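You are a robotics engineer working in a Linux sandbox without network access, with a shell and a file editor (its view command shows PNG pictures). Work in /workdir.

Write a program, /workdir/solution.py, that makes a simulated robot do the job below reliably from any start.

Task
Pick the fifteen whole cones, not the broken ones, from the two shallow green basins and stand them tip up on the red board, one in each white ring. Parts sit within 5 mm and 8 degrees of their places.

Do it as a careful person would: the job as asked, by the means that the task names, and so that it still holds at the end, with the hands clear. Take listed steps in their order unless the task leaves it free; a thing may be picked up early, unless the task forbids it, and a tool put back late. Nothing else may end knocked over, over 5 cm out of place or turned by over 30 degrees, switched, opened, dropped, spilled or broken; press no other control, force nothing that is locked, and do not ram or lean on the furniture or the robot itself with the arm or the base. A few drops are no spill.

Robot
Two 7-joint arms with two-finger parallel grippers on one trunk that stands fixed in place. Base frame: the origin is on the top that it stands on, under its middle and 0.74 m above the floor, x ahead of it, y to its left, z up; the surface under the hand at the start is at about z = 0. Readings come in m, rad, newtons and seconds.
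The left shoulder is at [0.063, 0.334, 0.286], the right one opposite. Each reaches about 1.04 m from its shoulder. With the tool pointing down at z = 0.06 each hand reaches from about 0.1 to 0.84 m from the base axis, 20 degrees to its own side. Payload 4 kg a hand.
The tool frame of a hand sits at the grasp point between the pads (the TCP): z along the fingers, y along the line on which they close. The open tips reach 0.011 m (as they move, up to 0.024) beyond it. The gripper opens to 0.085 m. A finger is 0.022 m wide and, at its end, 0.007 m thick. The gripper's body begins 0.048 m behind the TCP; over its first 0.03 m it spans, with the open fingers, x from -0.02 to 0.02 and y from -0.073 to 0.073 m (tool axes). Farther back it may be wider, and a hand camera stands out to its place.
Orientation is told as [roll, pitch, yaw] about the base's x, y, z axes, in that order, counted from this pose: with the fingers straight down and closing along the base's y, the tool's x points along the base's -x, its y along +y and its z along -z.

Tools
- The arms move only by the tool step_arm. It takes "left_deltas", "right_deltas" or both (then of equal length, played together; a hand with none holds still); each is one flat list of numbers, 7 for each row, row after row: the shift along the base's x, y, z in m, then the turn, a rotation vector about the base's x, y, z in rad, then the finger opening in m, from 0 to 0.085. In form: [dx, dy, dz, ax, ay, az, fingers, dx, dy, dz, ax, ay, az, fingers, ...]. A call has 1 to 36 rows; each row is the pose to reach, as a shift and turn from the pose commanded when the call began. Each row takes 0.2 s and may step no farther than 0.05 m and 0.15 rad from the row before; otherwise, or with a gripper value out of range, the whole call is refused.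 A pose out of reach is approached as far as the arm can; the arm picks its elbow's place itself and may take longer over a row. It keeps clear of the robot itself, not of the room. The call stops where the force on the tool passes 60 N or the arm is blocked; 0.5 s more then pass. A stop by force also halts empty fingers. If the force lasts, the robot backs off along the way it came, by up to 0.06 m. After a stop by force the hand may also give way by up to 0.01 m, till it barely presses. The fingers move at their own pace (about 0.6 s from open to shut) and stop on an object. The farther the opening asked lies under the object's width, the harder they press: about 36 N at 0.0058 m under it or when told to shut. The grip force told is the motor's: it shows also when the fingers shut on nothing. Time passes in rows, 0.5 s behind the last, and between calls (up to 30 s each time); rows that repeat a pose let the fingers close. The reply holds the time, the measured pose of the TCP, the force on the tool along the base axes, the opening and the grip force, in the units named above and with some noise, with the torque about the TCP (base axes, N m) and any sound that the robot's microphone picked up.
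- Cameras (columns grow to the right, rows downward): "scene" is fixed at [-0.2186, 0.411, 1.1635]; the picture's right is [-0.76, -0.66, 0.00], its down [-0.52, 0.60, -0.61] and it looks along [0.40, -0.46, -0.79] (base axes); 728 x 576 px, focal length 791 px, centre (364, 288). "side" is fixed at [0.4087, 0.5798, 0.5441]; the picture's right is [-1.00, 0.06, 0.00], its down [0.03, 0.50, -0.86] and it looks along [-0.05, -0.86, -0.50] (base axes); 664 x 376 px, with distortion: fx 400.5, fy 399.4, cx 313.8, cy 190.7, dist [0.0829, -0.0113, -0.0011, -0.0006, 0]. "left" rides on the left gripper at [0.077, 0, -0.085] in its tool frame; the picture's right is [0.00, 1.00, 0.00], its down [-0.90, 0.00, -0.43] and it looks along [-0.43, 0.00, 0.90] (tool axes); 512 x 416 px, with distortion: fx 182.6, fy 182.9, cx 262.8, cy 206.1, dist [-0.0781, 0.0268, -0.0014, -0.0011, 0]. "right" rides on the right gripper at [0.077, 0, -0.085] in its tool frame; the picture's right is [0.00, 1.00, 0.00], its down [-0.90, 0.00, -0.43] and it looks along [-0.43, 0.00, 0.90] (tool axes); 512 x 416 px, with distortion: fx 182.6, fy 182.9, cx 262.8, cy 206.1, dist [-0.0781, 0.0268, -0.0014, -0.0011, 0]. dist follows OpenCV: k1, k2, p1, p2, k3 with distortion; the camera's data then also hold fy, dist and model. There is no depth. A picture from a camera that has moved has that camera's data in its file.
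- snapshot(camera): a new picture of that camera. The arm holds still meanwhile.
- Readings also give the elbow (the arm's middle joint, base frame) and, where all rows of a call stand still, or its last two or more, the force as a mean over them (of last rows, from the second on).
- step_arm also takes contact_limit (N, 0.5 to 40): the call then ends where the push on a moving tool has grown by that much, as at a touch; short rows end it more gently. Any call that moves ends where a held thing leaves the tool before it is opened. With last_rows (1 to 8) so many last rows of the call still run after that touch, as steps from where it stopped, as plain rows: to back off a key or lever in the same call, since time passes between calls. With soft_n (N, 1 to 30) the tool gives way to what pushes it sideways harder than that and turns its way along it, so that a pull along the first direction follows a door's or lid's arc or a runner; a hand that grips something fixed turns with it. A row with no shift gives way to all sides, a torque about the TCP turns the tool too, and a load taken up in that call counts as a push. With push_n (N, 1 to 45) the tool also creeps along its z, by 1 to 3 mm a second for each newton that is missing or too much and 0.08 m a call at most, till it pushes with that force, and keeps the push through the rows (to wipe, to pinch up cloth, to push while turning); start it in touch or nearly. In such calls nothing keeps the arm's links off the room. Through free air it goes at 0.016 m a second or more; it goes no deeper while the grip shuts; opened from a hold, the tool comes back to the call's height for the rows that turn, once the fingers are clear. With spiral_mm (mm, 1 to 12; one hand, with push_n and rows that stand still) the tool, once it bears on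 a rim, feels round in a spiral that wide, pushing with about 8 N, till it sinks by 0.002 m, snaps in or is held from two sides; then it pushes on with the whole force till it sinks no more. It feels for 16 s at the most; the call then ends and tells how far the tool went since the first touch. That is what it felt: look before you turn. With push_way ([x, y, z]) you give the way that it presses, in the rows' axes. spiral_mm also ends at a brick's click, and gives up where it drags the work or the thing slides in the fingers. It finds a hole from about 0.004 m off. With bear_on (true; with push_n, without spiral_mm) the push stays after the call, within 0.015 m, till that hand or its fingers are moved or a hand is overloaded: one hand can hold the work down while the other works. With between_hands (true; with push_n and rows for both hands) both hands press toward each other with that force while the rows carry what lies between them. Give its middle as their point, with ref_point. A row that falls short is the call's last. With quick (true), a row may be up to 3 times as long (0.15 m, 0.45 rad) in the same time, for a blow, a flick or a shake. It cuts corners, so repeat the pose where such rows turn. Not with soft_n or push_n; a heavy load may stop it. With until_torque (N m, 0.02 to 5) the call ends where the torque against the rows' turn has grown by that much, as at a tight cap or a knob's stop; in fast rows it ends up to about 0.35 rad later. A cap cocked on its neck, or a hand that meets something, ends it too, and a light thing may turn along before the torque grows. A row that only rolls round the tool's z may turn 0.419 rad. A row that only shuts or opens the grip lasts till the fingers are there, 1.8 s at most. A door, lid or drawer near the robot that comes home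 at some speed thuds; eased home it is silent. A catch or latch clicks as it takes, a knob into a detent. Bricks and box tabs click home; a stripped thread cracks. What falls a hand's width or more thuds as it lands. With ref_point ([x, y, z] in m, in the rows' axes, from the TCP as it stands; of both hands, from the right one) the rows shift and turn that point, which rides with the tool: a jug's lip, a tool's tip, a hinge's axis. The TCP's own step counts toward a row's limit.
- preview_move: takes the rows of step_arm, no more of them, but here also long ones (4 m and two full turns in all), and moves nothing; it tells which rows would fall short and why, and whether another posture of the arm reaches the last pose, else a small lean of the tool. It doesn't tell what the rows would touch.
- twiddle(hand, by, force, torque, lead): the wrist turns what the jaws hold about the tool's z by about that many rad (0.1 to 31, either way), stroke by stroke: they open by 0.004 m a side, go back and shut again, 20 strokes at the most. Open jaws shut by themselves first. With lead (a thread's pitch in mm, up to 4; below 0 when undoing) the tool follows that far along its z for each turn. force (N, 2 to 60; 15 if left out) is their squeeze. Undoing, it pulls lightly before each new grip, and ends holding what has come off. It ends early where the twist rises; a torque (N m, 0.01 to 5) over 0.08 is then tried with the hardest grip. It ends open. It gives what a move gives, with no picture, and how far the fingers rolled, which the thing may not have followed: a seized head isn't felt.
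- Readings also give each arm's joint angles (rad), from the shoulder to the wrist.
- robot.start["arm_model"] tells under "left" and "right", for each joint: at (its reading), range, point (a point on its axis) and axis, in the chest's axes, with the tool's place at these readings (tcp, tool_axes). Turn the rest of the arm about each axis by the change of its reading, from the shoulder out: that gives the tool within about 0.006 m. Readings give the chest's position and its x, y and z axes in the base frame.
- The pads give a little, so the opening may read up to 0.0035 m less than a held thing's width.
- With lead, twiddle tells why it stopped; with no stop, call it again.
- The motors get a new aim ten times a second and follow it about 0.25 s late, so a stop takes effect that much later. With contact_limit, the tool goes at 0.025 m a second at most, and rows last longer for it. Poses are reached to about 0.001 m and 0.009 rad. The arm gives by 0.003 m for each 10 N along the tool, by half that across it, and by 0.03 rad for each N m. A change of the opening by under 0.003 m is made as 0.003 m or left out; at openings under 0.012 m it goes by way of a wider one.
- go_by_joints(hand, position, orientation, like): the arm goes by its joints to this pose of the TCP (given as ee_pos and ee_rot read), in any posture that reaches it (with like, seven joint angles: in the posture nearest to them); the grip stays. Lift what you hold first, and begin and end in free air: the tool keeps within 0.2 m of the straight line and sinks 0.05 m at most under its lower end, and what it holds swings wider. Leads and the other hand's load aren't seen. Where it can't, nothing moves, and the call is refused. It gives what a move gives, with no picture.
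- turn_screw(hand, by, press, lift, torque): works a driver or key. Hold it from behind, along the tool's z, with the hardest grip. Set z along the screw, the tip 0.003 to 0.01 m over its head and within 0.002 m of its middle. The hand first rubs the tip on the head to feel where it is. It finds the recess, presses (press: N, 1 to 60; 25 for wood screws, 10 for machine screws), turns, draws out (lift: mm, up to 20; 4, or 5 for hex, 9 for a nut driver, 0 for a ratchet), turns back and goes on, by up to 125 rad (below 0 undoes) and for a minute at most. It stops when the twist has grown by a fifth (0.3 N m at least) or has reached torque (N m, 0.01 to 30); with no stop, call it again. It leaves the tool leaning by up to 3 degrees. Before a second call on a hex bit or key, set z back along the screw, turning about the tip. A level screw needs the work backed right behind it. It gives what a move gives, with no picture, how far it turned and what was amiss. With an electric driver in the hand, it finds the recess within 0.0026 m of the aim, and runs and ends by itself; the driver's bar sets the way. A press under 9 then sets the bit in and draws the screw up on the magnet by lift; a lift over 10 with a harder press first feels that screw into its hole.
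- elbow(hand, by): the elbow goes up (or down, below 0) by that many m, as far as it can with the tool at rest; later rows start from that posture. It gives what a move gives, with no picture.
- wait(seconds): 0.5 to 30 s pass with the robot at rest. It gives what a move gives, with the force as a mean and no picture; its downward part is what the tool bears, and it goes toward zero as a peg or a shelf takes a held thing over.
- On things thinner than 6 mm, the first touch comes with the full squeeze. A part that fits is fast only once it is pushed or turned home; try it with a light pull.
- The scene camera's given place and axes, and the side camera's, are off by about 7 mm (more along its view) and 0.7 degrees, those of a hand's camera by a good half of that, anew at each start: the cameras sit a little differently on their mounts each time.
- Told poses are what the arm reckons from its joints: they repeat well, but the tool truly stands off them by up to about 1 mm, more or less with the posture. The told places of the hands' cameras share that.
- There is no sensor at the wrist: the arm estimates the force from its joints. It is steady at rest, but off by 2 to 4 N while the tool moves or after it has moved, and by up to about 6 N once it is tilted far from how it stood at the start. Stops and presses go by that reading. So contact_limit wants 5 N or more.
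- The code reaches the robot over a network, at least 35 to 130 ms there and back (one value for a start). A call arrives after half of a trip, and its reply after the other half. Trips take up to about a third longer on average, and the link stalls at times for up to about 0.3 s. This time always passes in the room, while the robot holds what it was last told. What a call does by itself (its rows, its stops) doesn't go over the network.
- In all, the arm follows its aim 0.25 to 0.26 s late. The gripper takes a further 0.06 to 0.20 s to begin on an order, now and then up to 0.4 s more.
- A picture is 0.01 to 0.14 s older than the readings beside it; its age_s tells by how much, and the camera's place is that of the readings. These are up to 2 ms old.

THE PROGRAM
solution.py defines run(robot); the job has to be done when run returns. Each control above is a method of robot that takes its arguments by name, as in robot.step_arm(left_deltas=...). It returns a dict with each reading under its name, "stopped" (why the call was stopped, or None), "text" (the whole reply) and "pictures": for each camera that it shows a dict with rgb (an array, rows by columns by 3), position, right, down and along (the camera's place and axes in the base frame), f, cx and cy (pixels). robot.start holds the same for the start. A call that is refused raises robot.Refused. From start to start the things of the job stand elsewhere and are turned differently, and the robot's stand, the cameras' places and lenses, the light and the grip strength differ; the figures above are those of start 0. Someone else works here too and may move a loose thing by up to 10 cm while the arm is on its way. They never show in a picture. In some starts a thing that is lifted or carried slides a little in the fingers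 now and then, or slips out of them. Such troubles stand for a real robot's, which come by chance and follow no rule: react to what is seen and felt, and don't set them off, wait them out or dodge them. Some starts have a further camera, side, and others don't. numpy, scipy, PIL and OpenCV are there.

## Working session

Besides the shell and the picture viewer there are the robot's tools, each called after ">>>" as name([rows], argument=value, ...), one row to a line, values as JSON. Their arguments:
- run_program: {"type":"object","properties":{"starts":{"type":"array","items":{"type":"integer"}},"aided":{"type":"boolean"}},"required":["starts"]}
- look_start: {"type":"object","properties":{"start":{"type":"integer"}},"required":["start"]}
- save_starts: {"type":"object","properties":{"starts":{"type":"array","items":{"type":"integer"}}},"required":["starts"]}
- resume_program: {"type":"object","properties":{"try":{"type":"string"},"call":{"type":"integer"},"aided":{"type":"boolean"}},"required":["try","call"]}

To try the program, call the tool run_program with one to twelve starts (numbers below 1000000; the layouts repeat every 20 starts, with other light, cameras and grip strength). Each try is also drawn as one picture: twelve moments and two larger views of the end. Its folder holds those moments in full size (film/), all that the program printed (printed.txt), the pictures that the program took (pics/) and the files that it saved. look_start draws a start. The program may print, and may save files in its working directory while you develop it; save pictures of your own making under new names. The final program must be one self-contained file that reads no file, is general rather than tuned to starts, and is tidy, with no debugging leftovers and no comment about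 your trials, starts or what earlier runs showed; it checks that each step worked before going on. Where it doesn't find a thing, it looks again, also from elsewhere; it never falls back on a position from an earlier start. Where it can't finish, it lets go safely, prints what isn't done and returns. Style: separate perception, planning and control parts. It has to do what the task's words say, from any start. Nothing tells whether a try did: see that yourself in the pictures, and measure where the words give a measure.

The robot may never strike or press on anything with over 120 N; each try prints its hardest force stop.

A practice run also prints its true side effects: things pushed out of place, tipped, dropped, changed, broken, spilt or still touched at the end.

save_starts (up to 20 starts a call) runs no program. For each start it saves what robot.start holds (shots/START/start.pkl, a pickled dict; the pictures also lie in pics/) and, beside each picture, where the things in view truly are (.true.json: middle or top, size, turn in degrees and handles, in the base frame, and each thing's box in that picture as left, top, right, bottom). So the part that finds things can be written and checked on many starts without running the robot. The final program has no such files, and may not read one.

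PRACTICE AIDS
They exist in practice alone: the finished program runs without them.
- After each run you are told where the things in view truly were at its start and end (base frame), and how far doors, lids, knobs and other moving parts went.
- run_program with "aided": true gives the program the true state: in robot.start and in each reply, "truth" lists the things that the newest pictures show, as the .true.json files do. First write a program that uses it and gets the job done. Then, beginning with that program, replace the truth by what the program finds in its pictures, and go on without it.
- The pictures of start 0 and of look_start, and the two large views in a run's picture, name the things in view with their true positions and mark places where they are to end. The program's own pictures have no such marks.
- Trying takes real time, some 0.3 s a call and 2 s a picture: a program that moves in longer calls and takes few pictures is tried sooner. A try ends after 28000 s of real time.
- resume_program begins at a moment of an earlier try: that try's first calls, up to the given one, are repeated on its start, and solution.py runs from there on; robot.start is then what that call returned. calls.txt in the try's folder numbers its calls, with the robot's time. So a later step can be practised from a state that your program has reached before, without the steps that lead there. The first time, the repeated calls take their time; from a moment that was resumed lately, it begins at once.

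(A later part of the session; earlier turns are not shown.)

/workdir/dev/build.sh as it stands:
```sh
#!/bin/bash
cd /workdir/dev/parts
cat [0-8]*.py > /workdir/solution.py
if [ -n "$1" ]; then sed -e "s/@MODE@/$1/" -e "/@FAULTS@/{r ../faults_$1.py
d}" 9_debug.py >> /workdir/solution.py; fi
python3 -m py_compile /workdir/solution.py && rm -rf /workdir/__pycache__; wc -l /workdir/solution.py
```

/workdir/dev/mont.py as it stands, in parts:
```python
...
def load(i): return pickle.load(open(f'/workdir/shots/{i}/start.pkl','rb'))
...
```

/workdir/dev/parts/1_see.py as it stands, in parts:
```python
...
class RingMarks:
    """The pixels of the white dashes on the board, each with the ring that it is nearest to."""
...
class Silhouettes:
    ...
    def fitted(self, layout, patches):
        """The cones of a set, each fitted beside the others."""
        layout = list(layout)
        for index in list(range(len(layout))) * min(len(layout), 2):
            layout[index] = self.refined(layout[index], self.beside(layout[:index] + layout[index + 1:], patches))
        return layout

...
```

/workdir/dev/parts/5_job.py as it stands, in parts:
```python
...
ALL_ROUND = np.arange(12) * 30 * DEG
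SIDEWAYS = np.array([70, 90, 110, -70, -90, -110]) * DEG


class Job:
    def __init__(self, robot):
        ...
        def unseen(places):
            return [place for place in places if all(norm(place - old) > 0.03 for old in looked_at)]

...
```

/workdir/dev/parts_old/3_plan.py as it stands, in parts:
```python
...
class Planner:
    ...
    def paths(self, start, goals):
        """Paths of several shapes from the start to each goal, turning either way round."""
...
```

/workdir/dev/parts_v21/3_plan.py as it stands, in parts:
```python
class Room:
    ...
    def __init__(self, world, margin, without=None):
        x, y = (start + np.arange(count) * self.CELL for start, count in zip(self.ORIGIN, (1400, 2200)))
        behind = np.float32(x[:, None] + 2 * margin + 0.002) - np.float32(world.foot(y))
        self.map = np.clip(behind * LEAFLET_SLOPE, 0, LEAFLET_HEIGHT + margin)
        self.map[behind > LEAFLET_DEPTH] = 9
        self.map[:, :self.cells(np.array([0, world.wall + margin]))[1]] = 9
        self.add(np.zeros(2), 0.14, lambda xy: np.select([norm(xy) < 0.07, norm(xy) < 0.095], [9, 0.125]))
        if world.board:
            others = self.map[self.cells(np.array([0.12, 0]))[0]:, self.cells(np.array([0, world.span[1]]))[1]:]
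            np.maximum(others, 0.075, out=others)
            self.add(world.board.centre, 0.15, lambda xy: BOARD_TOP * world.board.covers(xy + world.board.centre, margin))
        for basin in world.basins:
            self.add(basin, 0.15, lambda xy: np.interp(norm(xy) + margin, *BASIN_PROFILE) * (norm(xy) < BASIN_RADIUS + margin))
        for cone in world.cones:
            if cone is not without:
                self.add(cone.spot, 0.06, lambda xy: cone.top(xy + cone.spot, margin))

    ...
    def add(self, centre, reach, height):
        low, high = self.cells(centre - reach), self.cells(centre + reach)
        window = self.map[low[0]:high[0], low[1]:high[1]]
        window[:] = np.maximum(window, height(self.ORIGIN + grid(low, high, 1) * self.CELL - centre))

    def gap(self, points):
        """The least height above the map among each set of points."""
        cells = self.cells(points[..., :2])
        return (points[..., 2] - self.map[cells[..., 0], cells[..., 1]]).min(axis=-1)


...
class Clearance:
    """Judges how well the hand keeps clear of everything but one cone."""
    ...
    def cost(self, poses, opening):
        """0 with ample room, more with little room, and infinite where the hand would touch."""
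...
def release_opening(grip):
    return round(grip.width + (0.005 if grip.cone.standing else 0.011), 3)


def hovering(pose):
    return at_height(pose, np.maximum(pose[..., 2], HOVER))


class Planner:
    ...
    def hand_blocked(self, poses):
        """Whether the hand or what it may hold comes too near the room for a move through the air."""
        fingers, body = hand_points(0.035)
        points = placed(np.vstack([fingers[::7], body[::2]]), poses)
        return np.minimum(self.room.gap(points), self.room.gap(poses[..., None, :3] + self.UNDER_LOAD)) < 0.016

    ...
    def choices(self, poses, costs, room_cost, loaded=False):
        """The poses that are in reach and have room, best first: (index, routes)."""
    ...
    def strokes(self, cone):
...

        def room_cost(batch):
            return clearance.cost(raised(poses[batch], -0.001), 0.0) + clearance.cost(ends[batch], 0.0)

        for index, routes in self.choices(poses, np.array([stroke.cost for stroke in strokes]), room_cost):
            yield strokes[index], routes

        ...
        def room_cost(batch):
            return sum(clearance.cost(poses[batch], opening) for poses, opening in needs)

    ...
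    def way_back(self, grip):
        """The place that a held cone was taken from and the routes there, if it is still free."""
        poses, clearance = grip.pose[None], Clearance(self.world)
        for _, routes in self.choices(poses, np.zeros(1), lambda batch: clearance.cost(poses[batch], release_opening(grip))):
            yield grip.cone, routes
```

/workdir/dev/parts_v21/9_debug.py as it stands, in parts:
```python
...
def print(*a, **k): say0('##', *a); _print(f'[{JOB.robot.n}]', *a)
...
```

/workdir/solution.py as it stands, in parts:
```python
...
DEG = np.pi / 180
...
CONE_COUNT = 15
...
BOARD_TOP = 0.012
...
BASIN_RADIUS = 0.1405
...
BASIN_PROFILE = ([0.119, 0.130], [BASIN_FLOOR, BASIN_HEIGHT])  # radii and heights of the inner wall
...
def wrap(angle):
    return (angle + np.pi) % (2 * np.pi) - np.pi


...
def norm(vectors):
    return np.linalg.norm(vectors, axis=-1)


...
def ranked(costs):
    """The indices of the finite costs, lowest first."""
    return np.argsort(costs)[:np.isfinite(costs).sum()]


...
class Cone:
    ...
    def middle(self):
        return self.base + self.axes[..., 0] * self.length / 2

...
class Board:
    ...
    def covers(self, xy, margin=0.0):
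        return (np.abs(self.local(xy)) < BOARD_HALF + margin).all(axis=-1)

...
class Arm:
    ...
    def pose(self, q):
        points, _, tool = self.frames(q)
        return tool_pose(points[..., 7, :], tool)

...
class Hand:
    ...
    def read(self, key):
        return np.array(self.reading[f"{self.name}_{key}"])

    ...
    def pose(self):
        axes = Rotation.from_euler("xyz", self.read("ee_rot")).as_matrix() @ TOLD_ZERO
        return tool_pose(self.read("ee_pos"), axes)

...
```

```bash
cd /workdir; awk 'length>120{print FNR": "$0}' solution.py; tail -8 dev/o1.txt
```

```text
441:     marks = [RingMarks(view, replace(board, yaw=first.yaw + wrap(2 * (board.yaw - first.yaw)) / 2)) for view, board in pairs]
486:         shares.append((seen & (light[:, 6:] > 1.2 * light[:, :-6]).all(axis=0)).sum(axis=1) / np.maximum(seen.sum(axis=1), 60))
639:         """The set of cones that suits the pictures best once fitted. Its lying ones are tried at the other length too."""
820:             self.add(world.board.centre, 0.15, lambda xy: BOARD_TOP * world.board.covers(xy + world.board.centre, margin))
822:             self.add(basin, 0.15, lambda xy: np.interp(norm(xy) + margin, *BASIN_PROFILE) * (norm(xy) < BASIN_RADIUS + margin))
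885:         cost[free] = np.select([self.easy.gap(points - lower) > 0, self.tight.gap(points - lower / 2) > 0], [0, 1.5], np.inf)
1056:         return [[(paths[i, 16], vias[i])] * bool(i) + [(hovering(pose), q)] for i in ranked(np.where(fine, cost, np.inf))]
1080:         for index, routes in self.choices(poses, costs, lambda batch: np.where(self.hand_blocked(poses[batch]), np.inf, 0)):
1203:         for _, routes in self.choices(poses, np.zeros(1), lambda batch: clearance.cost(poses[batch], release_opening(grip))):
1453:         for turned, shift, distance in ((90, 0.04, 0.3), (90, -0.03, 0.26), (0, 0, 0.24), (-90, -0.03, 0.26), (-90, 0.04, 0.3)):
1529:                 places = places or unseen(cone.middle[:2] for cone in world.cones if not cone.whole) or unseen(elsewhere)
1718:             print(f"Not done: {CONE_COUNT - seated} of the {CONE_COUNT} rings lacked a well-seated cone when last seen, "
021_start71 1495 old (15, 2) w[ 429 -540]>S155 | new (15, 2) w[ 429 -540]>S155
021_start71 1547 old (14, 3) w[ 429 -540]>S156 | new (14, 3) w[ 429 -540]>S156
021_start71 26 surveys 6.0 12.0
021_start72 509 old (15, 3) | new (14, 5) w[ 320 -554]>b5
021_start72 534 old (14, 5) w[ 306 -575]>b6 w[ 320 -554]>b9 | new (15, 3)
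021_start72 900 old (16, 3) w[ 318 -415]>S2 | new (15, 3)
021_start72 918 old (16, 3) w[ 320 -413]>S6 | new (16, 3) w[ 320 -413]>S6
021_start72 18 surveys 8.3 13.0
```

```bash
cd /workdir/dev; python3 - <<'E'
def sub(p,pairs):
    s=open(p).read()
    for a,b in pairs:
        assert s.count(a)==1,(p,a)
        s=s.replace(a,b)
    open(p,'w').write(s)
sub('parts/1_see.py',[
("""    marks = [RingMarks(view, replace(board, yaw=first.yaw + wrap(2 * (board.yaw - first.yaw)) / 2)) for view, board in pairs]
""","""    marks = [RingMarks(view, replace(board, yaw=first.yaw + wrap(2 * (board.yaw - first.yaw)) / 2))
             for view, board in pairs]
"""),
("""        shares.append((seen & (light[:, 6:] > 1.2 * light[:, :-6]).all(axis=0)).sum(axis=1) / np.maximum(seen.sum(axis=1), 60))
""","""        brighter = (light[:, 6:] > 1.2 * light[:, :-6]).all(axis=0)
        shares.append((seen & brighter).sum(axis=1) / np.maximum(seen.sum(axis=1), 60))
"""),
('''"""The set of cones that suits the pictures best once fitted. Its lying ones are tried at the other length too."""''',
 '''"""The set of cones that suits the pictures best once fitted. Its lying ones are tried at both lengths."""'''),
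])
sub('parts/3_plan.py',[
("""        if world.board:
            others""","""        if board := world.board:
            others"""),
("""            self.add(world.board.centre, 0.15, lambda xy: BOARD_TOP * world.board.covers(xy + world.board.centre, margin))
""","""            self.add(board.centre, 0.15, lambda xy: BOARD_TOP * board.covers(xy + board.centre, margin))
"""),
("""            self.add(basin, 0.15, lambda xy: np.interp(norm(xy) + margin, *BASIN_PROFILE) * (norm(xy) < BASIN_RADIUS + margin))
""","""            self.add(basin, 0.15,
                     lambda xy: np.interp(norm(xy) + margin, *BASIN_PROFILE) * (norm(xy) < BASIN_RADIUS + margin))
"""),
("""        cost[free] = np.select([self.easy.gap(points - lower) > 0, self.tight.gap(points - lower / 2) > 0], [0, 1.5], np.inf)
""","""        ample, little = self.easy.gap(points - lower) > 0, self.tight.gap(points - lower / 2) > 0
        cost[free] = np.select([ample, little], [0, 1.5], np.inf)
"""),
("""        return [[(paths[i, 16], vias[i])] * bool(i) + [(hovering(pose), q)] for i in ranked(np.where(fine, cost, np.inf))]
""","""        last = (hovering(pose), q)
        return [[(paths[i, 16], vias[i]), last] if i else [last] for i in ranked(np.where(fine, cost, np.inf))]
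"""),
("""        for index, routes in self.choices(poses, costs, lambda batch: np.where(self.hand_blocked(poses[batch]), np.inf, 0)):
""","""        def room_cost(batch):
            return np.where(self.hand_blocked(poses[batch]), np.inf, 0)

        for index, routes in self.choices(poses, costs, room_cost):
"""),
("""        poses, clearance = grip.pose[None], Clearance(self.world)
        for _, routes in self.choices(poses, np.zeros(1), lambda batch: clearance.cost(poses[batch], release_opening(grip))):
""","""        poses, clearance, opening = grip.pose[None], Clearance(self.world), release_opening(grip)
        for _, routes in self.choices(poses, np.zeros(1), lambda batch: clearance.cost(poses[batch], opening)):
"""),
])
sub('parts/5_job.py',[
("""SIDEWAYS = np.array([70, 90, 110, -70, -90, -110]) * DEG
""","""SIDEWAYS = np.array([70, 90, 110, -70, -90, -110]) * DEG
# For the camera's calibration: the turn from the arm's line in degrees, the shift ahead, and the distance.
CALIBRATION_LOOKS = ((90, 0.04, 0.3), (90, -0.03, 0.26), (0, 0, 0.24), (-90, -0.03, 0.26), (-90, 0.04, 0.3))
"""),
("""in ((90, 0.04, 0.3), (90, -0.03, 0.26), (0, 0, 0.24), (-90, -0.03, 0.26), (-90, 0.04, 0.3)):
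""","""in CALIBRATION_LOOKS:
"""),
("""                places = places or unseen(cone.middle[:2] for cone in world.cones if not cone.whole) or unseen(elsewhere)
""","""                broken = (cone.middle[:2] for cone in world.cones if not cone.whole)
                places = places or unseen(broken) or unseen(elsewhere)
"""),
("""            print(f"Not done: {CONE_COUNT - seated} of the {CONE_COUNT} rings lacked a well-seated cone when last seen, "
                  "and the board has not passed its final check.")
""","""            print(f"Not done: {CONE_COUNT - seated} of the {CONE_COUNT} rings lacked a well-seated cone "
                  "when last seen, and the board has not passed its final check.")
"""),
])
E
./build.sh; awk 'length>120{print FNR": "$0}' ../solution.py; grep -n -i -E "debug|trial|start [0-9]|truth|open\(|pickle|TODO" ../solution.py; tail -12 o1.txt; pgrep -f t_see
```

```text
1735 /workdir/solution.py
466:        trials = grid(middle - 0.14, middle + 0.14, 0.007).reshape(-1, 2)
467:        votes = (np.abs(norm(rim[::3] - trials[:, None]) - BASIN_RADIUS) < 0.005).sum(axis=1)
468:        fit = least_squares(lambda centre: norm(rim - centre) - BASIN_RADIUS, trials[votes.argmax()],
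021_start71 1111 old (14, 3) w[ 428 -533]>S145 | new (14, 3) w[ 428 -533]>S145
021_start71 1204 old (14, 2) w[ 428 -533]>S149 | new (14, 2) w[ 428 -533]>S149
021_start71 1361 old (14, 3) w[ 428 -533]>S149 | new (14, 3) w[ 428 -533]>S149
021_start71 1438 old (14, 3) w[ 429 -537]>S152 | new (14, 3) w[ 429 -537]>S152
021_start71 1495 old (15, 2) w[ 429 -540]>S155 | new (15, 2) w[ 429 -540]>S155
021_start71 1547 old (14, 3) w[ 429 -540]>S156 | new (14, 3) w[ 429 -540]>S156
021_start71 26 surveys 6.0 12.0
021_start72 509 old (15, 3) | new (14, 5) w[ 320 -554]>b5
021_start72 534 old (14, 5) w[ 306 -575]>b6 w[ 320 -554]>b9 | new (15, 3)
021_start72 900 old (16, 3) w[ 318 -415]>S2 | new (15, 3)
021_start72 918 old (16, 3) w[ 320 -413]>S6 | new (16, 3) w[ 320 -413]>S6
021_start72 18 surveys 8.3 13.0
7742
7745
```

```bash
cd /workdir/dev; pkill -f t_see; sed -i 's/        trials = grid(middle/        centres = grid(middle/; s/rim\[::3\] - trials\[:, None\]/rim[::3] - centres[:, None]/; s/BASIN_RADIUS, trials\[votes/BASIN_RADIUS, centres[votes/' parts/1_see.py; ./build.sh; grep -n trials ../solution.py; tail -5 ../solution.py
```

```text
1735 /workdir/solution.py


def run(robot):
    job = Job(robot)
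    job.finish(done=job.work())
```

>>> run_program(starts=[103,116])

```text
start 103: the program ran to its end; ended at 1332 s after 591 calls; force stops 0; side effects: none; picture: runs/022_start103/film.png
truly, at the start (base frame, m): whole cone middle [0.269, 0.047, 0.01], turned -74.0 degrees; whole cone middle [0.25, -0.072, 0.01], turned -105.0 degrees; whole cone middle [0.317, -0.056, 0.01], turned 2.0 degrees; whole cone middle [0.331, -0.108, 0.01], turned 15.0 degrees; whole cone middle [0.329, 0.005, 0.01], turned 130.0 degrees; whole cone middle [0.33, 0.067, 0.01], turned -6.0 degrees; whole cone middle [0.385, 0.02, 0.01], turned -89.0 degrees; whole cone middle [0.39, -0.056, 0.01], turned 52.0 degrees; whole cone middle [0.245, -0.528, 0.01], turned -41.0 degrees; whole cone middle [0.214, -0.574, 0.01], turned 167.0 degrees; whole cone middle [0.266, -0.669, 0.01], turned 58.0 degrees; whole cone middle [0.287, -0.594, 0.01], turned 83.0 degrees; whole cone middle [0.364, -0.617, 0.01], turned 149.0 degrees; whole cone middle [0.305, -0.517, 0.01], turned -89.0 degrees; whole cone middle [0.323, -0.666, 0.01], turned 81.0 degrees; broken cone middle [0.353, -0.546, 0.012], turned 70.0 degrees
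truly, at the end (base frame, m): whole cone middle [0.305, -0.23, 0.033], turned -13.0 degrees; whole cone middle [0.384, -0.309, 0.033], turned 89.0 degrees; whole cone middle [0.385, -0.231, 0.033], turned 106.0 degrees; whole cone middle [0.385, -0.39, 0.033], turned 39.0 degrees; whole cone middle [0.306, -0.389, 0.033], turned -76.0 degrees; whole cone middle [0.305, -0.309, 0.033], turned 13.0 degrees; whole cone middle [0.345, -0.23, 0.033], turned -75.0 degrees; whole cone middle [0.346, -0.349, 0.033], turned -108.0 degrees; whole cone middle [0.386, -0.27, 0.033], turned -65.0 degrees; whole cone middle [0.345, -0.27, 0.033], turned -73.0 degrees; whole cone middle [0.305, -0.349, 0.033], turned 14.0 degrees; whole cone middle [0.345, -0.39, 0.033], turned -90.0 degrees; whole cone middle [0.346, -0.31, 0.033], turned -59.0 degrees; whole cone middle [0.385, -0.35, 0.033], turned 90.0 degrees; whole cone middle [0.305, -0.27, 0.033], turned -1.0 degrees; green cone tray middle [0.27, 0.44, 0.02], turned -90.0 degrees
Done: all 15 whole cones stand in their rings.

start 116: the program ran to its end; ended at 1268 s after 581 calls; force stops 0; side effects: none; picture: runs/022_start116/film.png
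truly, at the start (base frame, m): whole cone middle [0.234, -0.009, 0.01], turned -75.0 degrees; whole cone middle [0.214, -0.127, 0.01], turned -105.0 degrees; whole cone middle [0.281, -0.112, 0.01], turned 1.0 degrees; whole cone middle [0.294, -0.164, 0.01], turned 14.0 degrees; whole cone middle [0.293, -0.051, 0.01], turned 130.0 degrees; whole cone middle [0.295, 0.011, 0.01], turned -7.0 degrees; whole cone middle [0.35, -0.037, 0.01], turned -90.0 degrees; whole cone middle [0.354, -0.113, 0.01], turned 51.0 degrees; whole cone middle [0.186, -0.61, 0.01], turned -21.0 degrees; whole cone middle [0.172, -0.664, 0.01], turned -173.0 degrees; whole cone middle [0.252, -0.735, 0.01], turned 77.0 degrees; whole cone middle [0.246, -0.658, 0.01], turned 103.0 degrees; whole cone middle [0.327, -0.654, 0.01], turned 168.0 degrees; whole cone middle [0.239, -0.579, 0.01], turned -70.0 degrees; whole cone middle [0.304, -0.714, 0.01], turned 100.0 degrees; broken cone middle [0.203, -0.721, 0.012], turned 79.0 degrees
truly, at the end (base frame, m): whole cone middle [0.305, -0.401, 0.033], turned -6.0 degrees; whole cone middle [0.385, -0.359, 0.033], turned 77.0 degrees; whole cone middle [0.386, -0.4, 0.033], turned 75.0 degrees; whole cone middle [0.386, -0.439, 0.033], turned 77.0 degrees; whole cone middle [0.345, -0.28, 0.033], turned -107.0 degrees; whole cone middle [0.304, -0.32, 0.033], turned 16.0 degrees; whole cone middle [0.346, -0.319, 0.033], turned -75.0 degrees; whole cone middle [0.385, -0.28, 0.033], turned 77.0 degrees; whole cone middle [0.346, -0.44, 0.033], turned -92.0 degrees; whole cone middle [0.305, -0.361, 0.033], turned 2.0 degrees; whole cone middle [0.306, -0.28, 0.033], turned 44.0 degrees; whole cone middle [0.345, -0.359, 0.033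], turned -17.0 degrees; whole cone middle [0.345, -0.401, 0.033], turned -17.0 degrees; whole cone middle [0.385, -0.32, 0.033], turned 63.0 degrees; whole cone middle [0.306, -0.44, 0.033], turned -73.0 degrees; broken cone middle [0.293, -0.591, 0.012], turned 90.0 degrees
Done: all 15 whole cones stand in their rings.
```

View /workdir/runs/022_start103/film.png

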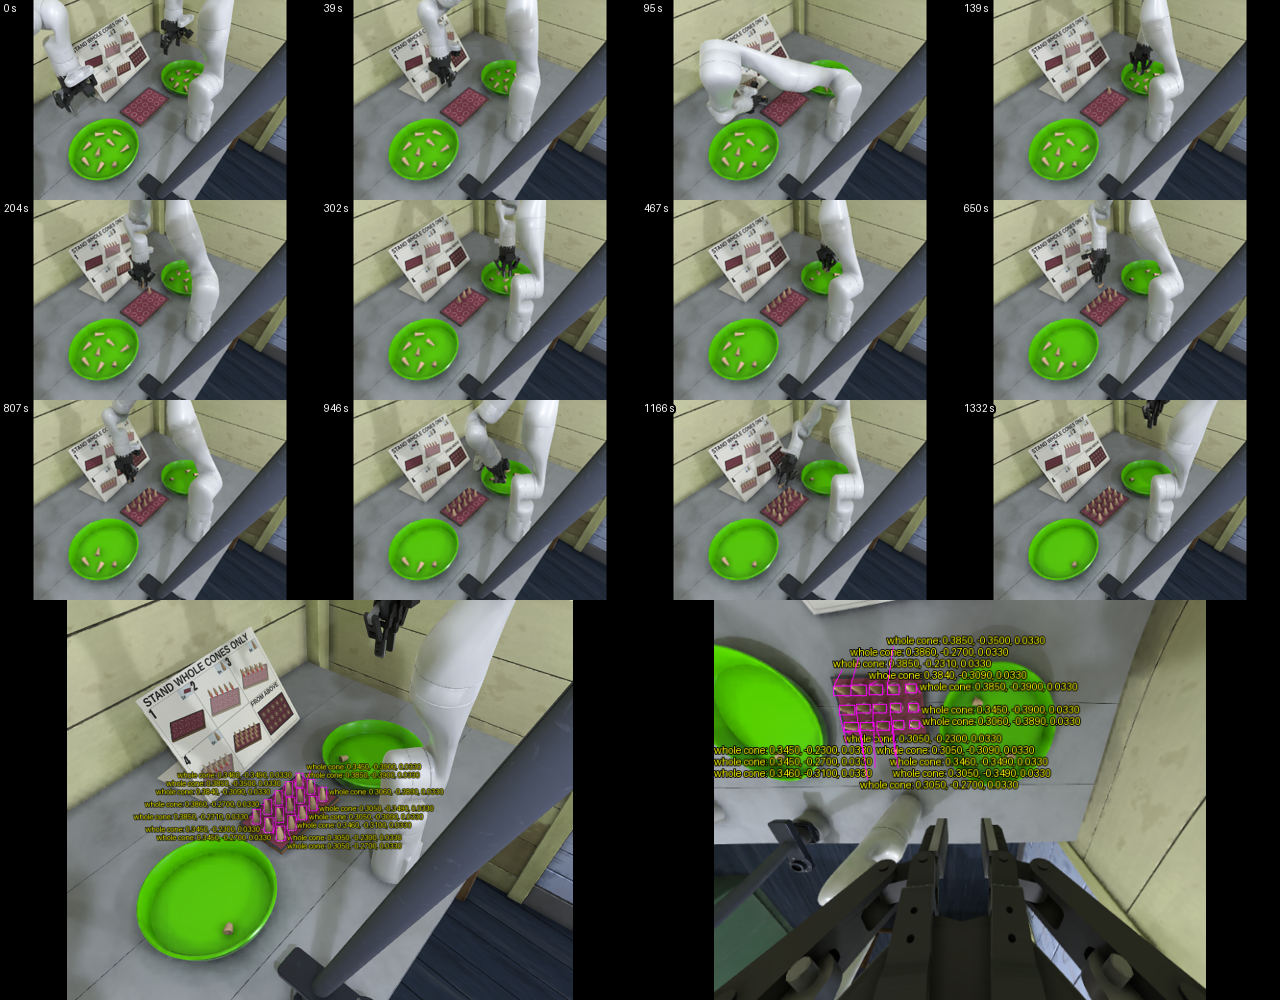

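```bash
cd /workdir/runs; ls 022_start103 022_start103/film; ls 022_start103/pics | head -5; ls 022_start103/pics | wc -l; cat 022_start103/printed.txt; head -5 022_start103/calls.txt; df -h /workdir | tail -1; ls ../shots | head -30
```

```text
022_start103:
calls.txt
film
film.png
pics
printed.txt
solution.py

022_start103/film:
00_0s.png
01_39s.png
02_95s.png
03_139s.png
04_204s.png
05_302s.png
06_467s.png
07_650s.png
08_807s.png
09_946s.png
10_1166s.png
11_1332s.png
000_left.json
000_left.png
000_right.json
000_right.png
000_scene.json
230
Done: all 15 whole cones stand in their rings.
1 4.8 s go_by_joints
2 6.0 s step_arm
3 11.3 s go_by_joints
4 11.4 s snapshot
5 19.3 s go_by_joints
/dev/vda        252G  6.4G   75G   8% /
0
1
10
11
12
13
14
15
16
17
18
19
2
3
4
5
6
7
8
9
```

```bash
cd /workdir; python3 - <<'E'
import json,glob
for s in range(20):
    T={}
    for f in glob.glob(f'shots/{s}/pics/*.true.json'):
        d=json.load(open(f)); d=d if isinstance(d,list) else d.get('things',d)
        for t in d:
            if 'cone' not in t['name'] or 'tray' in t['name']: T[t['name'],tuple(t.get('centre',t.get('middle',[0])))]=t
    print(s,[(k[0],k[1][:2],t.get('yaw')) for k,t in T.items() if 'board' in k[0] or 'tray' in k[0]])
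E
```

```text
0 []
1 []
2 []
3 []
4 []
5 []
6 []
7 []
8 []
9 []
10 []
11 []
12 []
13 []
14 []
15 []
16 []
17 []
18 []
19 []
```

>>> run_program(starts=[200,221,242,264,285,306,327,348,369,390])

```text
start 200: the program ran to its end; ended at 1811 s after 745 calls; force stops 0; side effects: none; picture: runs/023_start200/film.png
truly, at the start (base frame, m): whole cone middle [0.245, 0.125, 0.01], turned -76.0 degrees; whole cone middle [0.224, 0.007, 0.01], turned -106.0 degrees; whole cone middle [0.292, 0.022, 0.01], turned 0.0 degrees; whole cone middle [0.304, -0.031, 0.01], turned 14.0 degrees; whole cone middle [0.304, 0.082, 0.01], turned 129.0 degrees; whole cone middle [0.307, 0.144, 0.01], turned -8.0 degrees; whole cone middle [0.361, 0.096, 0.01], turned -90.0 degrees; whole cone middle [0.364, 0.02, 0.01], turned 50.0 degrees; whole cone middle [0.208, -0.531, 0.01], turned -24.0 degrees; whole cone middle [0.192, -0.585, 0.01], turned -176.0 degrees; whole cone middle [0.269, -0.66, 0.01], turned 75.0 degrees; whole cone middle [0.267, -0.582, 0.01], turned 100.0 degrees; whole cone middle [0.347, -0.582, 0.01], turned 166.0 degrees; whole cone middle [0.262, -0.503, 0.01], turned -72.0 degrees; whole cone middle [0.322, -0.641, 0.01], turned 98.0 degrees; broken cone middle [0.317, -0.517, 0.012], turned 87.0 degrees
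truly, at the end (base frame, m): whole cone middle [0.305, -0.301, 0.033], turned -151.0 degrees; whole cone middle [0.384, -0.26, 0.033], turned 86.0 degrees; whole cone middle [0.306, -0.34, 0.033], turned -18.0 degrees; whole cone middle [0.385, -0.34, 0.033], turned 15.0 degrees; whole cone middle [0.343, -0.22, 0.033], turned 73.0 degrees; whole cone middle [0.304, -0.18, 0.033], turned 76.0 degrees; whole cone middle [0.345, -0.26, 0.033], turned -139.0 degrees; whole cone middle [0.386, -0.221, 0.033], turned -142.0 degrees; whole cone middle [0.385, -0.18, 0.033], turned -59.0 degrees; whole cone middle [0.305, -0.26, 0.033], turned -25.0 degrees; whole cone middle [0.306, -0.219, 0.033], turned -60.0 degrees; whole cone middle [0.345, -0.34, 0.033], turned 61.0 degrees; whole cone middle [0.346, -0.3, 0.033], turned 45.0 degrees; whole cone middle [0.385, -0.299, 0.033], turned 89.0 degrees; whole cone middle [0.345, -0.181, 0.033], turned -77.0 degrees; green cone tray middle [0.27, 0.49, 0.02], turned -90.0 degrees
Looking again: the right hand was stopped on its way (stopped (right hand): the held thing left the tool; the commanded pose is now the measured one).
Looking again: the right hand was stopped on its way (stopped in row 5 (right hand): the held thing left the tool; the commanded pose is now the measured one).
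Looking again: the right hand was stopped on its way (stopped in row 5 (right hand): the held thing left the tool; the commanded pose is now the measured one).
Done: all 15 whole cones stand in their rings.

start 221: the program ran to its end; ended at 1700 s after 684 calls; force stops 0; side effects: none; picture: runs/023_start221/film.png
truly, at the start (base frame, m): whole cone middle [0.303, 0.389, 0.01], turned -78.0 degrees; whole cone middle [0.277, 0.272, 0.01], turned -108.0 degrees; whole cone middle [0.345, 0.284, 0.01], turned -2.0 degrees; whole cone middle [0.355, 0.231, 0.01], turned 11.0 degrees; whole cone middle [0.361, 0.344, 0.01], turned 127.0 degrees; whole cone middle [0.365, 0.406, 0.01], turned -10.0 degrees; whole cone middle [0.418, 0.355, 0.01], turned -93.0 degrees; whole cone middle [0.418, 0.279, 0.01], turned 48.0 degrees; whole cone middle [0.235, -0.233, 0.01], turned -16.0 degrees; whole cone middle [0.226, -0.289, 0.01], turned -168.0 degrees; whole cone middle [0.313, -0.352, 0.01], turned 82.0 degrees; whole cone middle [0.3, -0.276, 0.01], turned 108.0 degrees; whole cone middle [0.38, -0.264, 0.01], turned 173.0 degrees; whole cone middle [0.285, -0.198, 0.01], turned -64.0 degrees; whole cone middle [0.363, -0.326, 0.01], turned 106.0 degrees; cone leaflet middle [0.659, 0.072, 0.133], turned -86.0 degrees
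truly, at the end (base frame, m): whole cone middle [0.344, 0.119, 0.033], turned 120.0 degrees; whole cone middle [0.385, 0.0, 0.033], turned 102.0 degrees; whole cone middle [0.385, 0.04, 0.033], turned 121.0 degrees; whole cone middle [0.386, -0.04, 0.033], turned 105.0 degrees; whole cone middle [0.305, 0.08, 0.033], turned 85.0 degrees; whole cone middle [0.305, 0.12, 0.033], turned -75.0 degrees; whole cone middle [0.345, 0.081, 0.033], turned -39.0 degrees; whole cone middle [0.386, 0.121, 0.033], turned -49.0 degrees; whole cone middle [0.345, -0.04, 0.033], turned 104.0 degrees; whole cone middle [0.305, 0.001, 0.033], turned -90.0 degrees; whole cone middle [0.305, 0.041, 0.033], turned -45.0 degrees; whole cone middle [0.345, 0.001, 0.033], turned 74.0 degrees; whole cone middle [0.345, 0.04, 0.033], turned 139.0 degrees; whole cone middle [0.386, 0.08, 0.033], turned 135.0 degrees; whole cone middle [0.304, -0.04, 0.033], turned 136.0 degrees; broken cone middle [0.263, -0.342, 0.012], turned 85.0 degrees
Looking again: the right hand was stopped on its way (stopped (right hand): the held thing left the tool; the commanded pose is now the measured one).
Looking again: the right hand was stopped on its way (stopped in row 5 (right hand): the held thing left the tool; the commanded pose is now the measured one).
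Looking again: a cone isn't where it should be.
Done: all 15 whole cones stand in their rings.

start 242: the program ran to its end; ended at 1579 s after 709 calls; force stops 0; side effects: none; picture: runs/023_start242/film.png
truly, at the start (base frame, m): whole cone middle [0.253, 0.317, 0.01], turned -86.0 degrees; whole cone middle [0.212, 0.205, 0.01], turned -116.0 degrees; whole cone middle [0.281, 0.207, 0.01], turned -10.0 degrees; whole cone middle [0.283, 0.153, 0.01], turned 4.0 degrees; whole cone middle [0.304, 0.264, 0.01], turned 119.0 degrees; whole cone middle [0.317, 0.325, 0.01], turned -18.0 degrees; whole cone middle [0.362, 0.268, 0.01], turned -101.0 degrees; whole cone middle [0.351, 0.193, 0.01], turned 40.0 degrees; whole cone middle [0.271, -0.302, 0.01], turned -50.0 degrees; whole cone middle [0.233, -0.343, 0.01], turned 158.0 degrees; whole cone middle [0.268, -0.444, 0.01], turned 48.0 degrees; whole cone middle [0.301, -0.373, 0.01], turned 74.0 degrees; whole cone middle [0.373, -0.409, 0.01], turned 139.0 degrees; whole cone middle [0.332, -0.301, 0.01], turned -98.0 degrees; whole cone middle [0.325, -0.451, 0.01], turned 72.0 degrees; broken cone middle [0.374, -0.337, 0.012], turned 61.0 degrees
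truly, at the end (base frame, m): whole cone middle [0.304, -0.101, 0.033], turned 61.0 degrees; whole cone middle [0.344, -0.141, 0.033], turned 61.0 degrees; whole cone middle [0.387, 0.019, 0.033], turned 116.0 degrees; whole cone middle [0.385, -0.141, 0.033], turned 79.0 degrees; whole cone middle [0.306, -0.14, 0.033], turned -78.0 degrees; whole cone middle [0.306, 0.019, 0.033], turned 93.0 degrees; whole cone middle [0.345, -0.022, 0.033], turned 109.0 degrees; whole cone middle [0.386, -0.022, 0.033], turned 117.0 degrees; whole cone middle [0.386, -0.061, 0.033], turned 99.0 degrees; whole cone middle [0.344, -0.061, 0.033], turned -88.0 degrees; whole cone middle [0.306, -0.021, 0.033], turned 112.0 degrees; whole cone middle [0.346, -0.101, 0.033], turned 155.0 degrees; whole cone middle [0.346, 0.019, 0.033], turned 119.0 degrees; whole cone middle [0.387, -0.1, 0.033], turned 147.0 degrees; whole cone middle [0.306, -0.06, 0.033], turned 179.0 degrees; red cone tray middle [0.27, 0.58, 0.02], turned -90.0 degrees
Looking again: the right hand was stopped on its way (stopped (right hand): the held thing left the tool; the commanded pose is now the measured one).
Looking again: the right hand was stopped on its way (stopped in row 5 (right hand): the held thing left the tool; the commanded pose is now the measured one).
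Done: all 15 whole cones stand in their rings.

start 264: the program ran to its end; ended at 1340 s after 588 calls; force stops 0; side effects: none; picture: runs/023_start264/film.png
truly, at the start (base frame, m): whole cone middle [0.304, 0.033, 0.01], turned -83.0 degrees; whole cone middle [0.267, -0.081, 0.01], turned -114.0 degrees; whole cone middle [0.336, -0.075, 0.01], turned -7.0 degrees; whole cone middle [0.341, -0.129, 0.01], turned 6.0 degrees; whole cone middle [0.356, -0.017, 0.01], turned 121.0 degrees; whole cone middle [0.367, 0.044, 0.01], turned -15.0 degrees; whole cone middle [0.414, -0.011, 0.01], turned -98.0 degrees; whole cone middle [0.407, -0.087, 0.01], turned 43.0 degrees; whole cone middle [0.244, -0.583, 0.01], turned -49.0 degrees; whole cone middle [0.207, -0.624, 0.01], turned 159.0 degrees; whole cone middle [0.245, -0.724, 0.01], turned 50.0 degrees; whole cone middle [0.276, -0.653, 0.01], turned 75.0 degrees; whole cone middle [0.349, -0.687, 0.01], turned 141.0 degrees; whole cone middle [0.305, -0.58, 0.01], turned -97.0 degrees; whole cone middle [0.301, -0.73, 0.01], turned 73.0 degrees; broken cone middle [0.208, -0.689, 0.012], turned 51.0 degrees
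truly, at the end (base frame, m): whole cone middle [0.306, -0.28, 0.033], turned 50.0 degrees; whole cone middle [0.385, -0.32, 0.033], turned -89.0 degrees; whole cone middle [0.346, -0.44, 0.033], turned 60.0 degrees; whole cone middle [0.385, -0.439, 0.033], turned 68.0 degrees; whole cone middle [0.305, -0.4, 0.033], turned 50.0 degrees; whole cone middle [0.306, -0.32, 0.033], turned -14.0 degrees; whole cone middle [0.344, -0.281, 0.033], turned -61.0 degrees; whole cone middle [0.346, -0.4, 0.033], turned 63.0 degrees; whole cone middle [0.385, -0.359, 0.033], turned 74.0 degrees; whole cone middle [0.345, -0.36, 0.033], turned 75.0 degrees; whole cone middle [0.306, -0.359, 0.033], turned 59.0 degrees; whole cone middle [0.385, -0.28, 0.033], turned 108.0 degrees; whole cone middle [0.346, -0.32, 0.033], turned 62.0 degrees; whole cone middle [0.386, -0.399, 0.033], turned 61.0 degrees; whole cone middle [0.306, -0.44, 0.033], turned -13.0 degrees; white cone tray middle [0.27, 0.5, 0.02], turned -90.0 degrees
Done: all 15 whole cones stand in their rings.

start 285: the program ran to its end; ended at 1412 s after 611 calls; force stops 0; side effects: none; picture: runs/023_start285/film.png
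truly, at the start (base frame, m): whole cone middle [0.246, 0.106, 0.01], turned -82.0 degrees; whole cone middle [0.212, -0.009, 0.01], turned -113.0 degrees; whole cone middle [0.28, -0.002, 0.01], turned -7.0 degrees; whole cone middle [0.286, -0.056, 0.01], turned 7.0 degrees; whole cone middle [0.3, 0.057, 0.01], turned 122.0 degrees; whole cone middle [0.309, 0.118, 0.01], turned -14.0 degrees; whole cone middle [0.358, 0.063, 0.01], turned -97.0 degrees; whole cone middle [0.352, -0.012, 0.01], turned 44.0 degrees; whole cone middle [0.265, -0.512, 0.01], turned -58.0 degrees; whole cone middle [0.222, -0.547, 0.01], turned 150.0 degrees; whole cone middle [0.243, -0.652, 0.01], turned 40.0 degrees; whole cone middle [0.285, -0.587, 0.01], turned 66.0 degrees; whole cone middle [0.352, -0.632, 0.01], turned 131.0 degrees; whole cone middle [0.326, -0.52, 0.01], turned -106.0 degrees; whole cone middle [0.298, -0.667, 0.01], turned 64.0 degrees; broken cone middle [0.212, -0.611, 0.012], turned 42.0 degrees
truly, at the end (base frame, m): whole cone middle [0.306, -0.26, 0.033], turned 44.0 degrees; whole cone middle [0.385, -0.22, 0.033], turned -59.0 degrees; whole cone middle [0.385, -0.299, 0.033], turned -14.0 degrees; whole cone middle [0.385, -0.34, 0.033], turned 76.0 degrees; whole cone middle [0.345, -0.18, 0.033], turned 116.0 degrees; whole cone middle [0.305, -0.22, 0.033], turned 19.0 degrees; whole cone middle [0.345, -0.299, 0.033], turned 60.0 degrees; whole cone middle [0.385, -0.26, 0.033], turned -32.0 degrees; whole cone middle [0.306, -0.181, 0.033], turned 104.0 degrees; whole cone middle [0.345, -0.22, 0.033], turned 121.0 degrees; whole cone middle [0.306, -0.3, 0.033], turned 43.0 degrees; whole cone middle [0.344, -0.339, 0.033], turned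 60.0 degrees; whole cone middle [0.305, -0.34, 0.033], turned 0.0 degrees; green cone tray middle [0.27, 0.49, 0.02], turned -90.0 degrees; shallow basin middle [0.287, -0.588, 0.021], turned 67.0 degrees; white cone tray middle [0.27, 0.6, 0.02], turned -90.0 degrees
Done: all 15 whole cones stand in their rings.

start 306: the program ran to its end; ended at 1312 s after 583 calls; force stops 0; side effects: none; picture: runs/023_start306/film.png
truly, at the start (base frame, m): whole cone middle [0.238, 0.019, 0.01], turned -53.0 degrees; whole cone middle [0.264, -0.098, 0.01], turned -84.0 degrees; whole cone middle [0.32, -0.059, 0.01], turned 23.0 degrees; whole cone middle [0.352, -0.103, 0.01], turned 36.0 degrees; whole cone middle [0.309, 0.002, 0.01], turned 151.0 degrees; whole cone middle [0.288, 0.06, 0.01], turned 15.0 degrees; whole cone middle [0.357, 0.036, 0.01], turned -68.0 degrees; whole cone middle [0.388, -0.033, 0.01], turned 73.0 degrees; whole cone middle [0.271, -0.615, 0.01], turned -23.0 degrees; whole cone middle [0.255, -0.668, 0.01], turned -175.0 degrees; whole cone middle [0.333, -0.742, 0.01], turned 75.0 degrees; whole cone middle [0.33, -0.665, 0.01], turned 101.0 degrees; whole cone middle [0.41, -0.663, 0.01], turned 166.0 degrees; whole cone middle [0.325, -0.586, 0.01], turned -71.0 degrees; whole cone middle [0.386, -0.723, 0.01], turned 99.0 degrees; broken cone middle [0.285, -0.726, 0.012], turned 77.0 degrees
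truly, at the end (base frame, m): whole cone middle [0.306, -0.28, 0.033], turned -165.0 degrees; whole cone middle [0.386, -0.4, 0.033], turned 75.0 degrees; whole cone middle [0.346, -0.399, 0.033], turned -49.0 degrees; whole cone middle [0.386, -0.32, 0.033], turned 74.0 degrees; whole cone middle [0.305, -0.399, 0.033], turned 2.0 degrees; whole cone middle [0.304, -0.32, 0.033], turned -2.0 degrees; whole cone middle [0.306, -0.36, 0.033], turned -60.0 degrees; whole cone middle [0.345, -0.281, 0.033], turned 105.0 degrees; whole cone middle [0.385, -0.36, 0.033], turned -76.0 degrees; whole cone middle [0.346, -0.36, 0.033], turned -89.0 degrees; whole cone middle [0.305, -0.439, 0.033], turned 50.0 degrees; whole cone middle [0.384, -0.281, 0.033], turned -74.0 degrees; whole cone middle [0.345, -0.44, 0.033], turned 165.0 degrees; whole cone middle [0.385, -0.441, 0.033], turned 74.0 degrees; whole cone middle [0.346, -0.32, 0.033], turned 76.0 degrees; green cone tray middle [0.27, 0.39, 0.02], turned -90.0 degrees
Done: all 15 whole cones stand in their rings.

start 327: the program ran to its end; ended at 2020 s after 997 calls; force stops 0; side effects: none; picture: runs/023_start327/film.png
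truly, at the start (base frame, m): whole cone middle [0.207, 0.093, 0.01], turned -83.0 degrees; whole cone middle [0.172, -0.022, 0.01], turned -113.0 degrees; whole cone middle [0.241, -0.015, 0.01], turned -7.0 degrees; whole cone middle [0.247, -0.069, 0.01], turned 7.0 degrees; whole cone middle [0.261, 0.043, 0.01], turned 122.0 degrees; whole cone middle [0.27, 0.105, 0.01], turned -15.0 degrees; whole cone middle [0.319, 0.05, 0.01], turned -97.0 degrees; whole cone middle [0.312, -0.026, 0.01], turned 44.0 degrees; whole cone middle [0.232, -0.518, 0.01], turned -28.0 degrees; whole cone middle [0.212, -0.57, 0.01], turned 180.0 degrees; whole cone middle [0.283, -0.651, 0.01], turned 70.0 degrees; whole cone middle [0.287, -0.573, 0.01], turned 96.0 degrees; whole cone middle [0.367, -0.579, 0.01], turned 161.0 degrees; whole cone middle [0.288, -0.494, 0.01], turned -76.0 degrees; whole cone middle [0.338, -0.636, 0.01], turned 94.0 degrees; broken cone middle [0.341, -0.512, 0.012], turned 83.0 degrees
truly, at the end (base frame, m): whole cone middle [0.305, -0.22, 0.033], turned -133.0 degrees; whole cone middle [0.384, -0.18, 0.033], turned 106.0 degrees; whole cone middle [0.386, -0.26, 0.033], turned 74.0 degrees; whole cone middle [0.385, -0.339, 0.033], turned 4.0 degrees; whole cone middle [0.345, -0.18, 0.033], turned -46.0 degrees; whole cone middle [0.305, -0.18, 0.033], turned 102.0 degrees; whole cone middle [0.345, -0.3, 0.033], turned 2.0 degrees; whole cone middle [0.385, -0.3, 0.033], turned 17.0 degrees; whole cone middle [0.346, -0.34, 0.033], turned -107.0 degrees; whole cone middle [0.305, -0.3, 0.033], turned -30.0 degrees; whole cone middle [0.305, -0.34, 0.033], turned -116.0 degrees; whole cone middle [0.345, -0.26, 0.033], turned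 -76.0 degrees; whole cone middle [0.346, -0.22, 0.033], turned -66.0 degrees; whole cone middle [0.386, -0.22, 0.033], turned -87.0 degrees; whole cone middle [0.305, -0.26, 0.033], turned -19.0 degrees; shallow basin middle [0.289, -0.573, 0.021], turned 97.0 degrees
Looking again: the right hand was stopped on its way (stopped (right hand): the held thing left the tool; the commanded pose is now the measured one).
Looking again: the right hand was stopped on its way (stopped in row 5 (right hand): the held thing left the tool; the commanded pose is now the measured one).
Looking again: the right hand was stopped on its way (stopped in row 5 (right hand): the held thing left the tool; the commanded pose is now the measured one).
Looking again: the right hand was stopped on its way (stopped in row 5 (right hand): the held thing left the tool; the commanded pose is now the measured one).
Done: all 15 whole cones stand in their rings.

start 348: the program ran to its end; ended at 1356 s after 591 calls; force stops 0; side effects: none; picture: runs/023_start348/film.png
truly, at the start (base frame, m): whole cone middle [0.274, -0.019, 0.01], turned -97.0 degrees; whole cone middle [0.211, -0.122, 0.01], turned -127.0 degrees; whole cone middle [0.279, -0.133, 0.01], turned -21.0 degrees; whole cone middle [0.271, -0.186, 0.01], turned -7.0 degrees; whole cone middle [0.313, -0.081, 0.01], turned 108.0 degrees; whole cone middle [0.338, -0.024, 0.01], turned -29.0 degrees; whole cone middle [0.371, -0.089, 0.01], turned -112.0 degrees; whole cone middle [0.346, -0.161, 0.01], turned 29.0 degrees; whole cone middle [0.239, -0.667, 0.01], turned -35.0 degrees; whole cone middle [0.213, -0.717, 0.01], turned 173.0 degrees; whole cone middle [0.273, -0.805, 0.01], turned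 63.0 degrees; whole cone middle [0.287, -0.729, 0.01], turned 89.0 degrees; whole cone middle [0.365, -0.745, 0.01], turned 154.0 degrees; whole cone middle [0.298, -0.651, 0.01], turned -84.0 degrees; whole cone middle [0.329, -0.798, 0.01], turned 87.0 degrees; shallow basin middle [0.286, -0.097, 0.021], turned 77.0 degrees
truly, at the end (base frame, m): whole cone middle [0.255, -0.409, 0.033], turned 30.0 degrees; whole cone middle [0.295, -0.49, 0.033], turned 59.0 degrees; whole cone middle [0.335, -0.371, 0.033], turned 90.0 degrees; whole cone middle [0.335, -0.49, 0.033], turned 46.0 degrees; whole cone middle [0.296, -0.33, 0.033], turned 33.0 degrees; whole cone middle [0.255, -0.329, 0.033], turned 0.0 degrees; whole cone middle [0.295, -0.411, 0.033], turned -104.0 degrees; whole cone middle [0.336, -0.41, 0.033], turned 62.0 degrees; whole cone middle [0.336, -0.33, 0.033], turned -78.0 degrees; whole cone middle [0.255, -0.489, 0.033], turned -15.0 degrees; whole cone middle [0.255, -0.37, 0.033], turned 29.0 degrees; whole cone middle [0.295, -0.451, 0.033], turned 60.0 degrees; whole cone middle [0.295, -0.37, 0.033], turned 29.0 degrees; whole cone middle [0.335, -0.45, 0.033], turned 60.0 degrees; whole cone middle [0.255, -0.449, 0.033], turned 31.0 degrees; white cone tray middle [0.22, 0.45, 0.02], turned -90.0 degrees
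Done: all 15 whole cones stand in their rings.

start 369: the program ran to its end; ended at 1312 s after 582 calls; force stops 0; side effects: none; picture: runs/023_start369/film.png
truly, at the start (base frame, m): whole cone middle [0.334, -0.001, 0.01], turned -110.0 degrees; whole cone middle [0.251, -0.087, 0.01], turned -140.0 degrees; whole cone middle [0.315, -0.112, 0.01], turned -34.0 degrees; whole cone middle [0.296, -0.163, 0.01], turned -20.0 degrees; whole cone middle [0.359, -0.069, 0.01], turned 95.0 degrees; whole cone middle [0.396, -0.019, 0.01], turned -42.0 degrees; whole cone middle [0.414, -0.09, 0.01], turned -124.0 degrees; whole cone middle [0.374, -0.154, 0.01], turned 17.0 degrees; whole cone middle [0.202, -0.693, 0.01], turned -16.0 degrees; whole cone middle [0.193, -0.748, 0.01], turned -168.0 degrees; whole cone middle [0.279, -0.813, 0.01], turned 82.0 degrees; whole cone middle [0.267, -0.736, 0.01], turned 108.0 degrees; whole cone middle [0.346, -0.725, 0.01], turned 173.0 degrees; whole cone middle [0.252, -0.658, 0.01], turned -65.0 degrees; whole cone middle [0.329, -0.787, 0.01], turned 106.0 degrees; broken cone middle [0.229, -0.802, 0.012], turned 84.0 degrees
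truly, at the end (base frame, m): whole cone middle [0.304, -0.331, 0.033], turned 30.0 degrees; whole cone middle [0.345, -0.37, 0.033], turned 60.0 degrees; whole cone middle [0.386, -0.369, 0.033], turned -44.0 degrees; whole cone middle [0.386, -0.489, 0.033], turned 74.0 degrees; whole cone middle [0.305, -0.49, 0.033], turned -150.0 degrees; whole cone middle [0.306, -0.45, 0.033], turned 10.0 degrees; whole cone middle [0.386, -0.329, 0.033], turned -45.0 degrees; whole cone middle [0.385, -0.45, 0.033], turned 46.0 degrees; whole cone middle [0.345, -0.448, 0.033], turned -45.0 degrees; whole cone middle [0.305, -0.41, 0.033], turned -75.0 degrees; whole cone middle [0.304, -0.369, 0.033], turned -16.0 degrees; whole cone middle [0.345, -0.409, 0.033], turned -17.0 degrees; whole cone middle [0.345, -0.489, 0.033], turned -77.0 degrees; whole cone middle [0.385, -0.408, 0.033], turned -31.0 degrees; whole cone middle [0.345, -0.329, 0.033], turned -75.0 degrees; white cone tray middle [0.27, 0.45, 0.02], turned -90.0 degrees
Done: all 15 whole cones stand in their rings.

start 390: the program ran to its end; ended at 1304 s after 575 calls; force stops 0; side effects: none; picture: runs/023_start390/film.png
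truly, at the start (base frame, m): whole cone middle [0.258, 0.157, 0.01], turned -69.0 degrees; whole cone middle [0.25, 0.037, 0.01], turned -100.0 degrees; whole cone middle [0.315, 0.059, 0.01], turned 7.0 degrees; whole cone middle [0.333, 0.008, 0.01], turned 20.0 degrees; whole cone middle [0.321, 0.121, 0.01], turned 135.0 degrees; whole cone middle [0.316, 0.183, 0.01], turned -1.0 degrees; whole cone middle [0.376, 0.14, 0.01], turned -84.0 degrees; whole cone middle [0.387, 0.065, 0.01], turned 57.0 degrees; whole cone middle [0.33, -0.458, 0.01], turned -59.0 degrees; whole cone middle [0.286, -0.492, 0.01], turned 149.0 degrees; whole cone middle [0.305, -0.598, 0.01], turned 39.0 degrees; whole cone middle [0.349, -0.534, 0.01], turned 65.0 degrees; whole cone middle [0.414, -0.58, 0.01], turned 130.0 degrees; whole cone middle [0.391, -0.467, 0.01], turned -107.0 degrees; whole cone middle [0.36, -0.614, 0.01], turned 63.0 degrees; broken cone middle [0.427, -0.509, 0.012], turned 52.0 degrees
truly, at the end (base frame, m): whole cone middle [0.306, -0.289, 0.033], turned -162.0 degrees; whole cone middle [0.386, -0.25, 0.033], turned 34.0 degrees; whole cone middle [0.385, -0.17, 0.033], turned 119.0 degrees; whole cone middle [0.385, -0.29, 0.033], turned 89.0 degrees; whole cone middle [0.346, -0.131, 0.033], turned 122.0 degrees; whole cone middle [0.306, -0.13, 0.033], turned -164.0 degrees; whole cone middle [0.346, -0.169, 0.033], turned -64.0 degrees; whole cone middle [0.345, -0.249, 0.033], turned -62.0 degrees; whole cone middle [0.386, -0.21, 0.033], turned -179.0 degrees; whole cone middle [0.346, -0.289, 0.033], turned -104.0 degrees; whole cone middle [0.305, -0.211, 0.033], turned 92.0 degrees; whole cone middle [0.345, -0.21, 0.033],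 turned -74.0 degrees; whole cone middle [0.306, -0.251, 0.033], turned 32.0 degrees; whole cone middle [0.385, -0.131, 0.033], turned 93.0 degrees; whole cone middle [0.306, -0.171, 0.033], turned 80.0 degrees; broken cone middle [0.275, -0.556, 0.012], turned 44.0 degrees
Done: all 15 whole cones stand in their rings.
```

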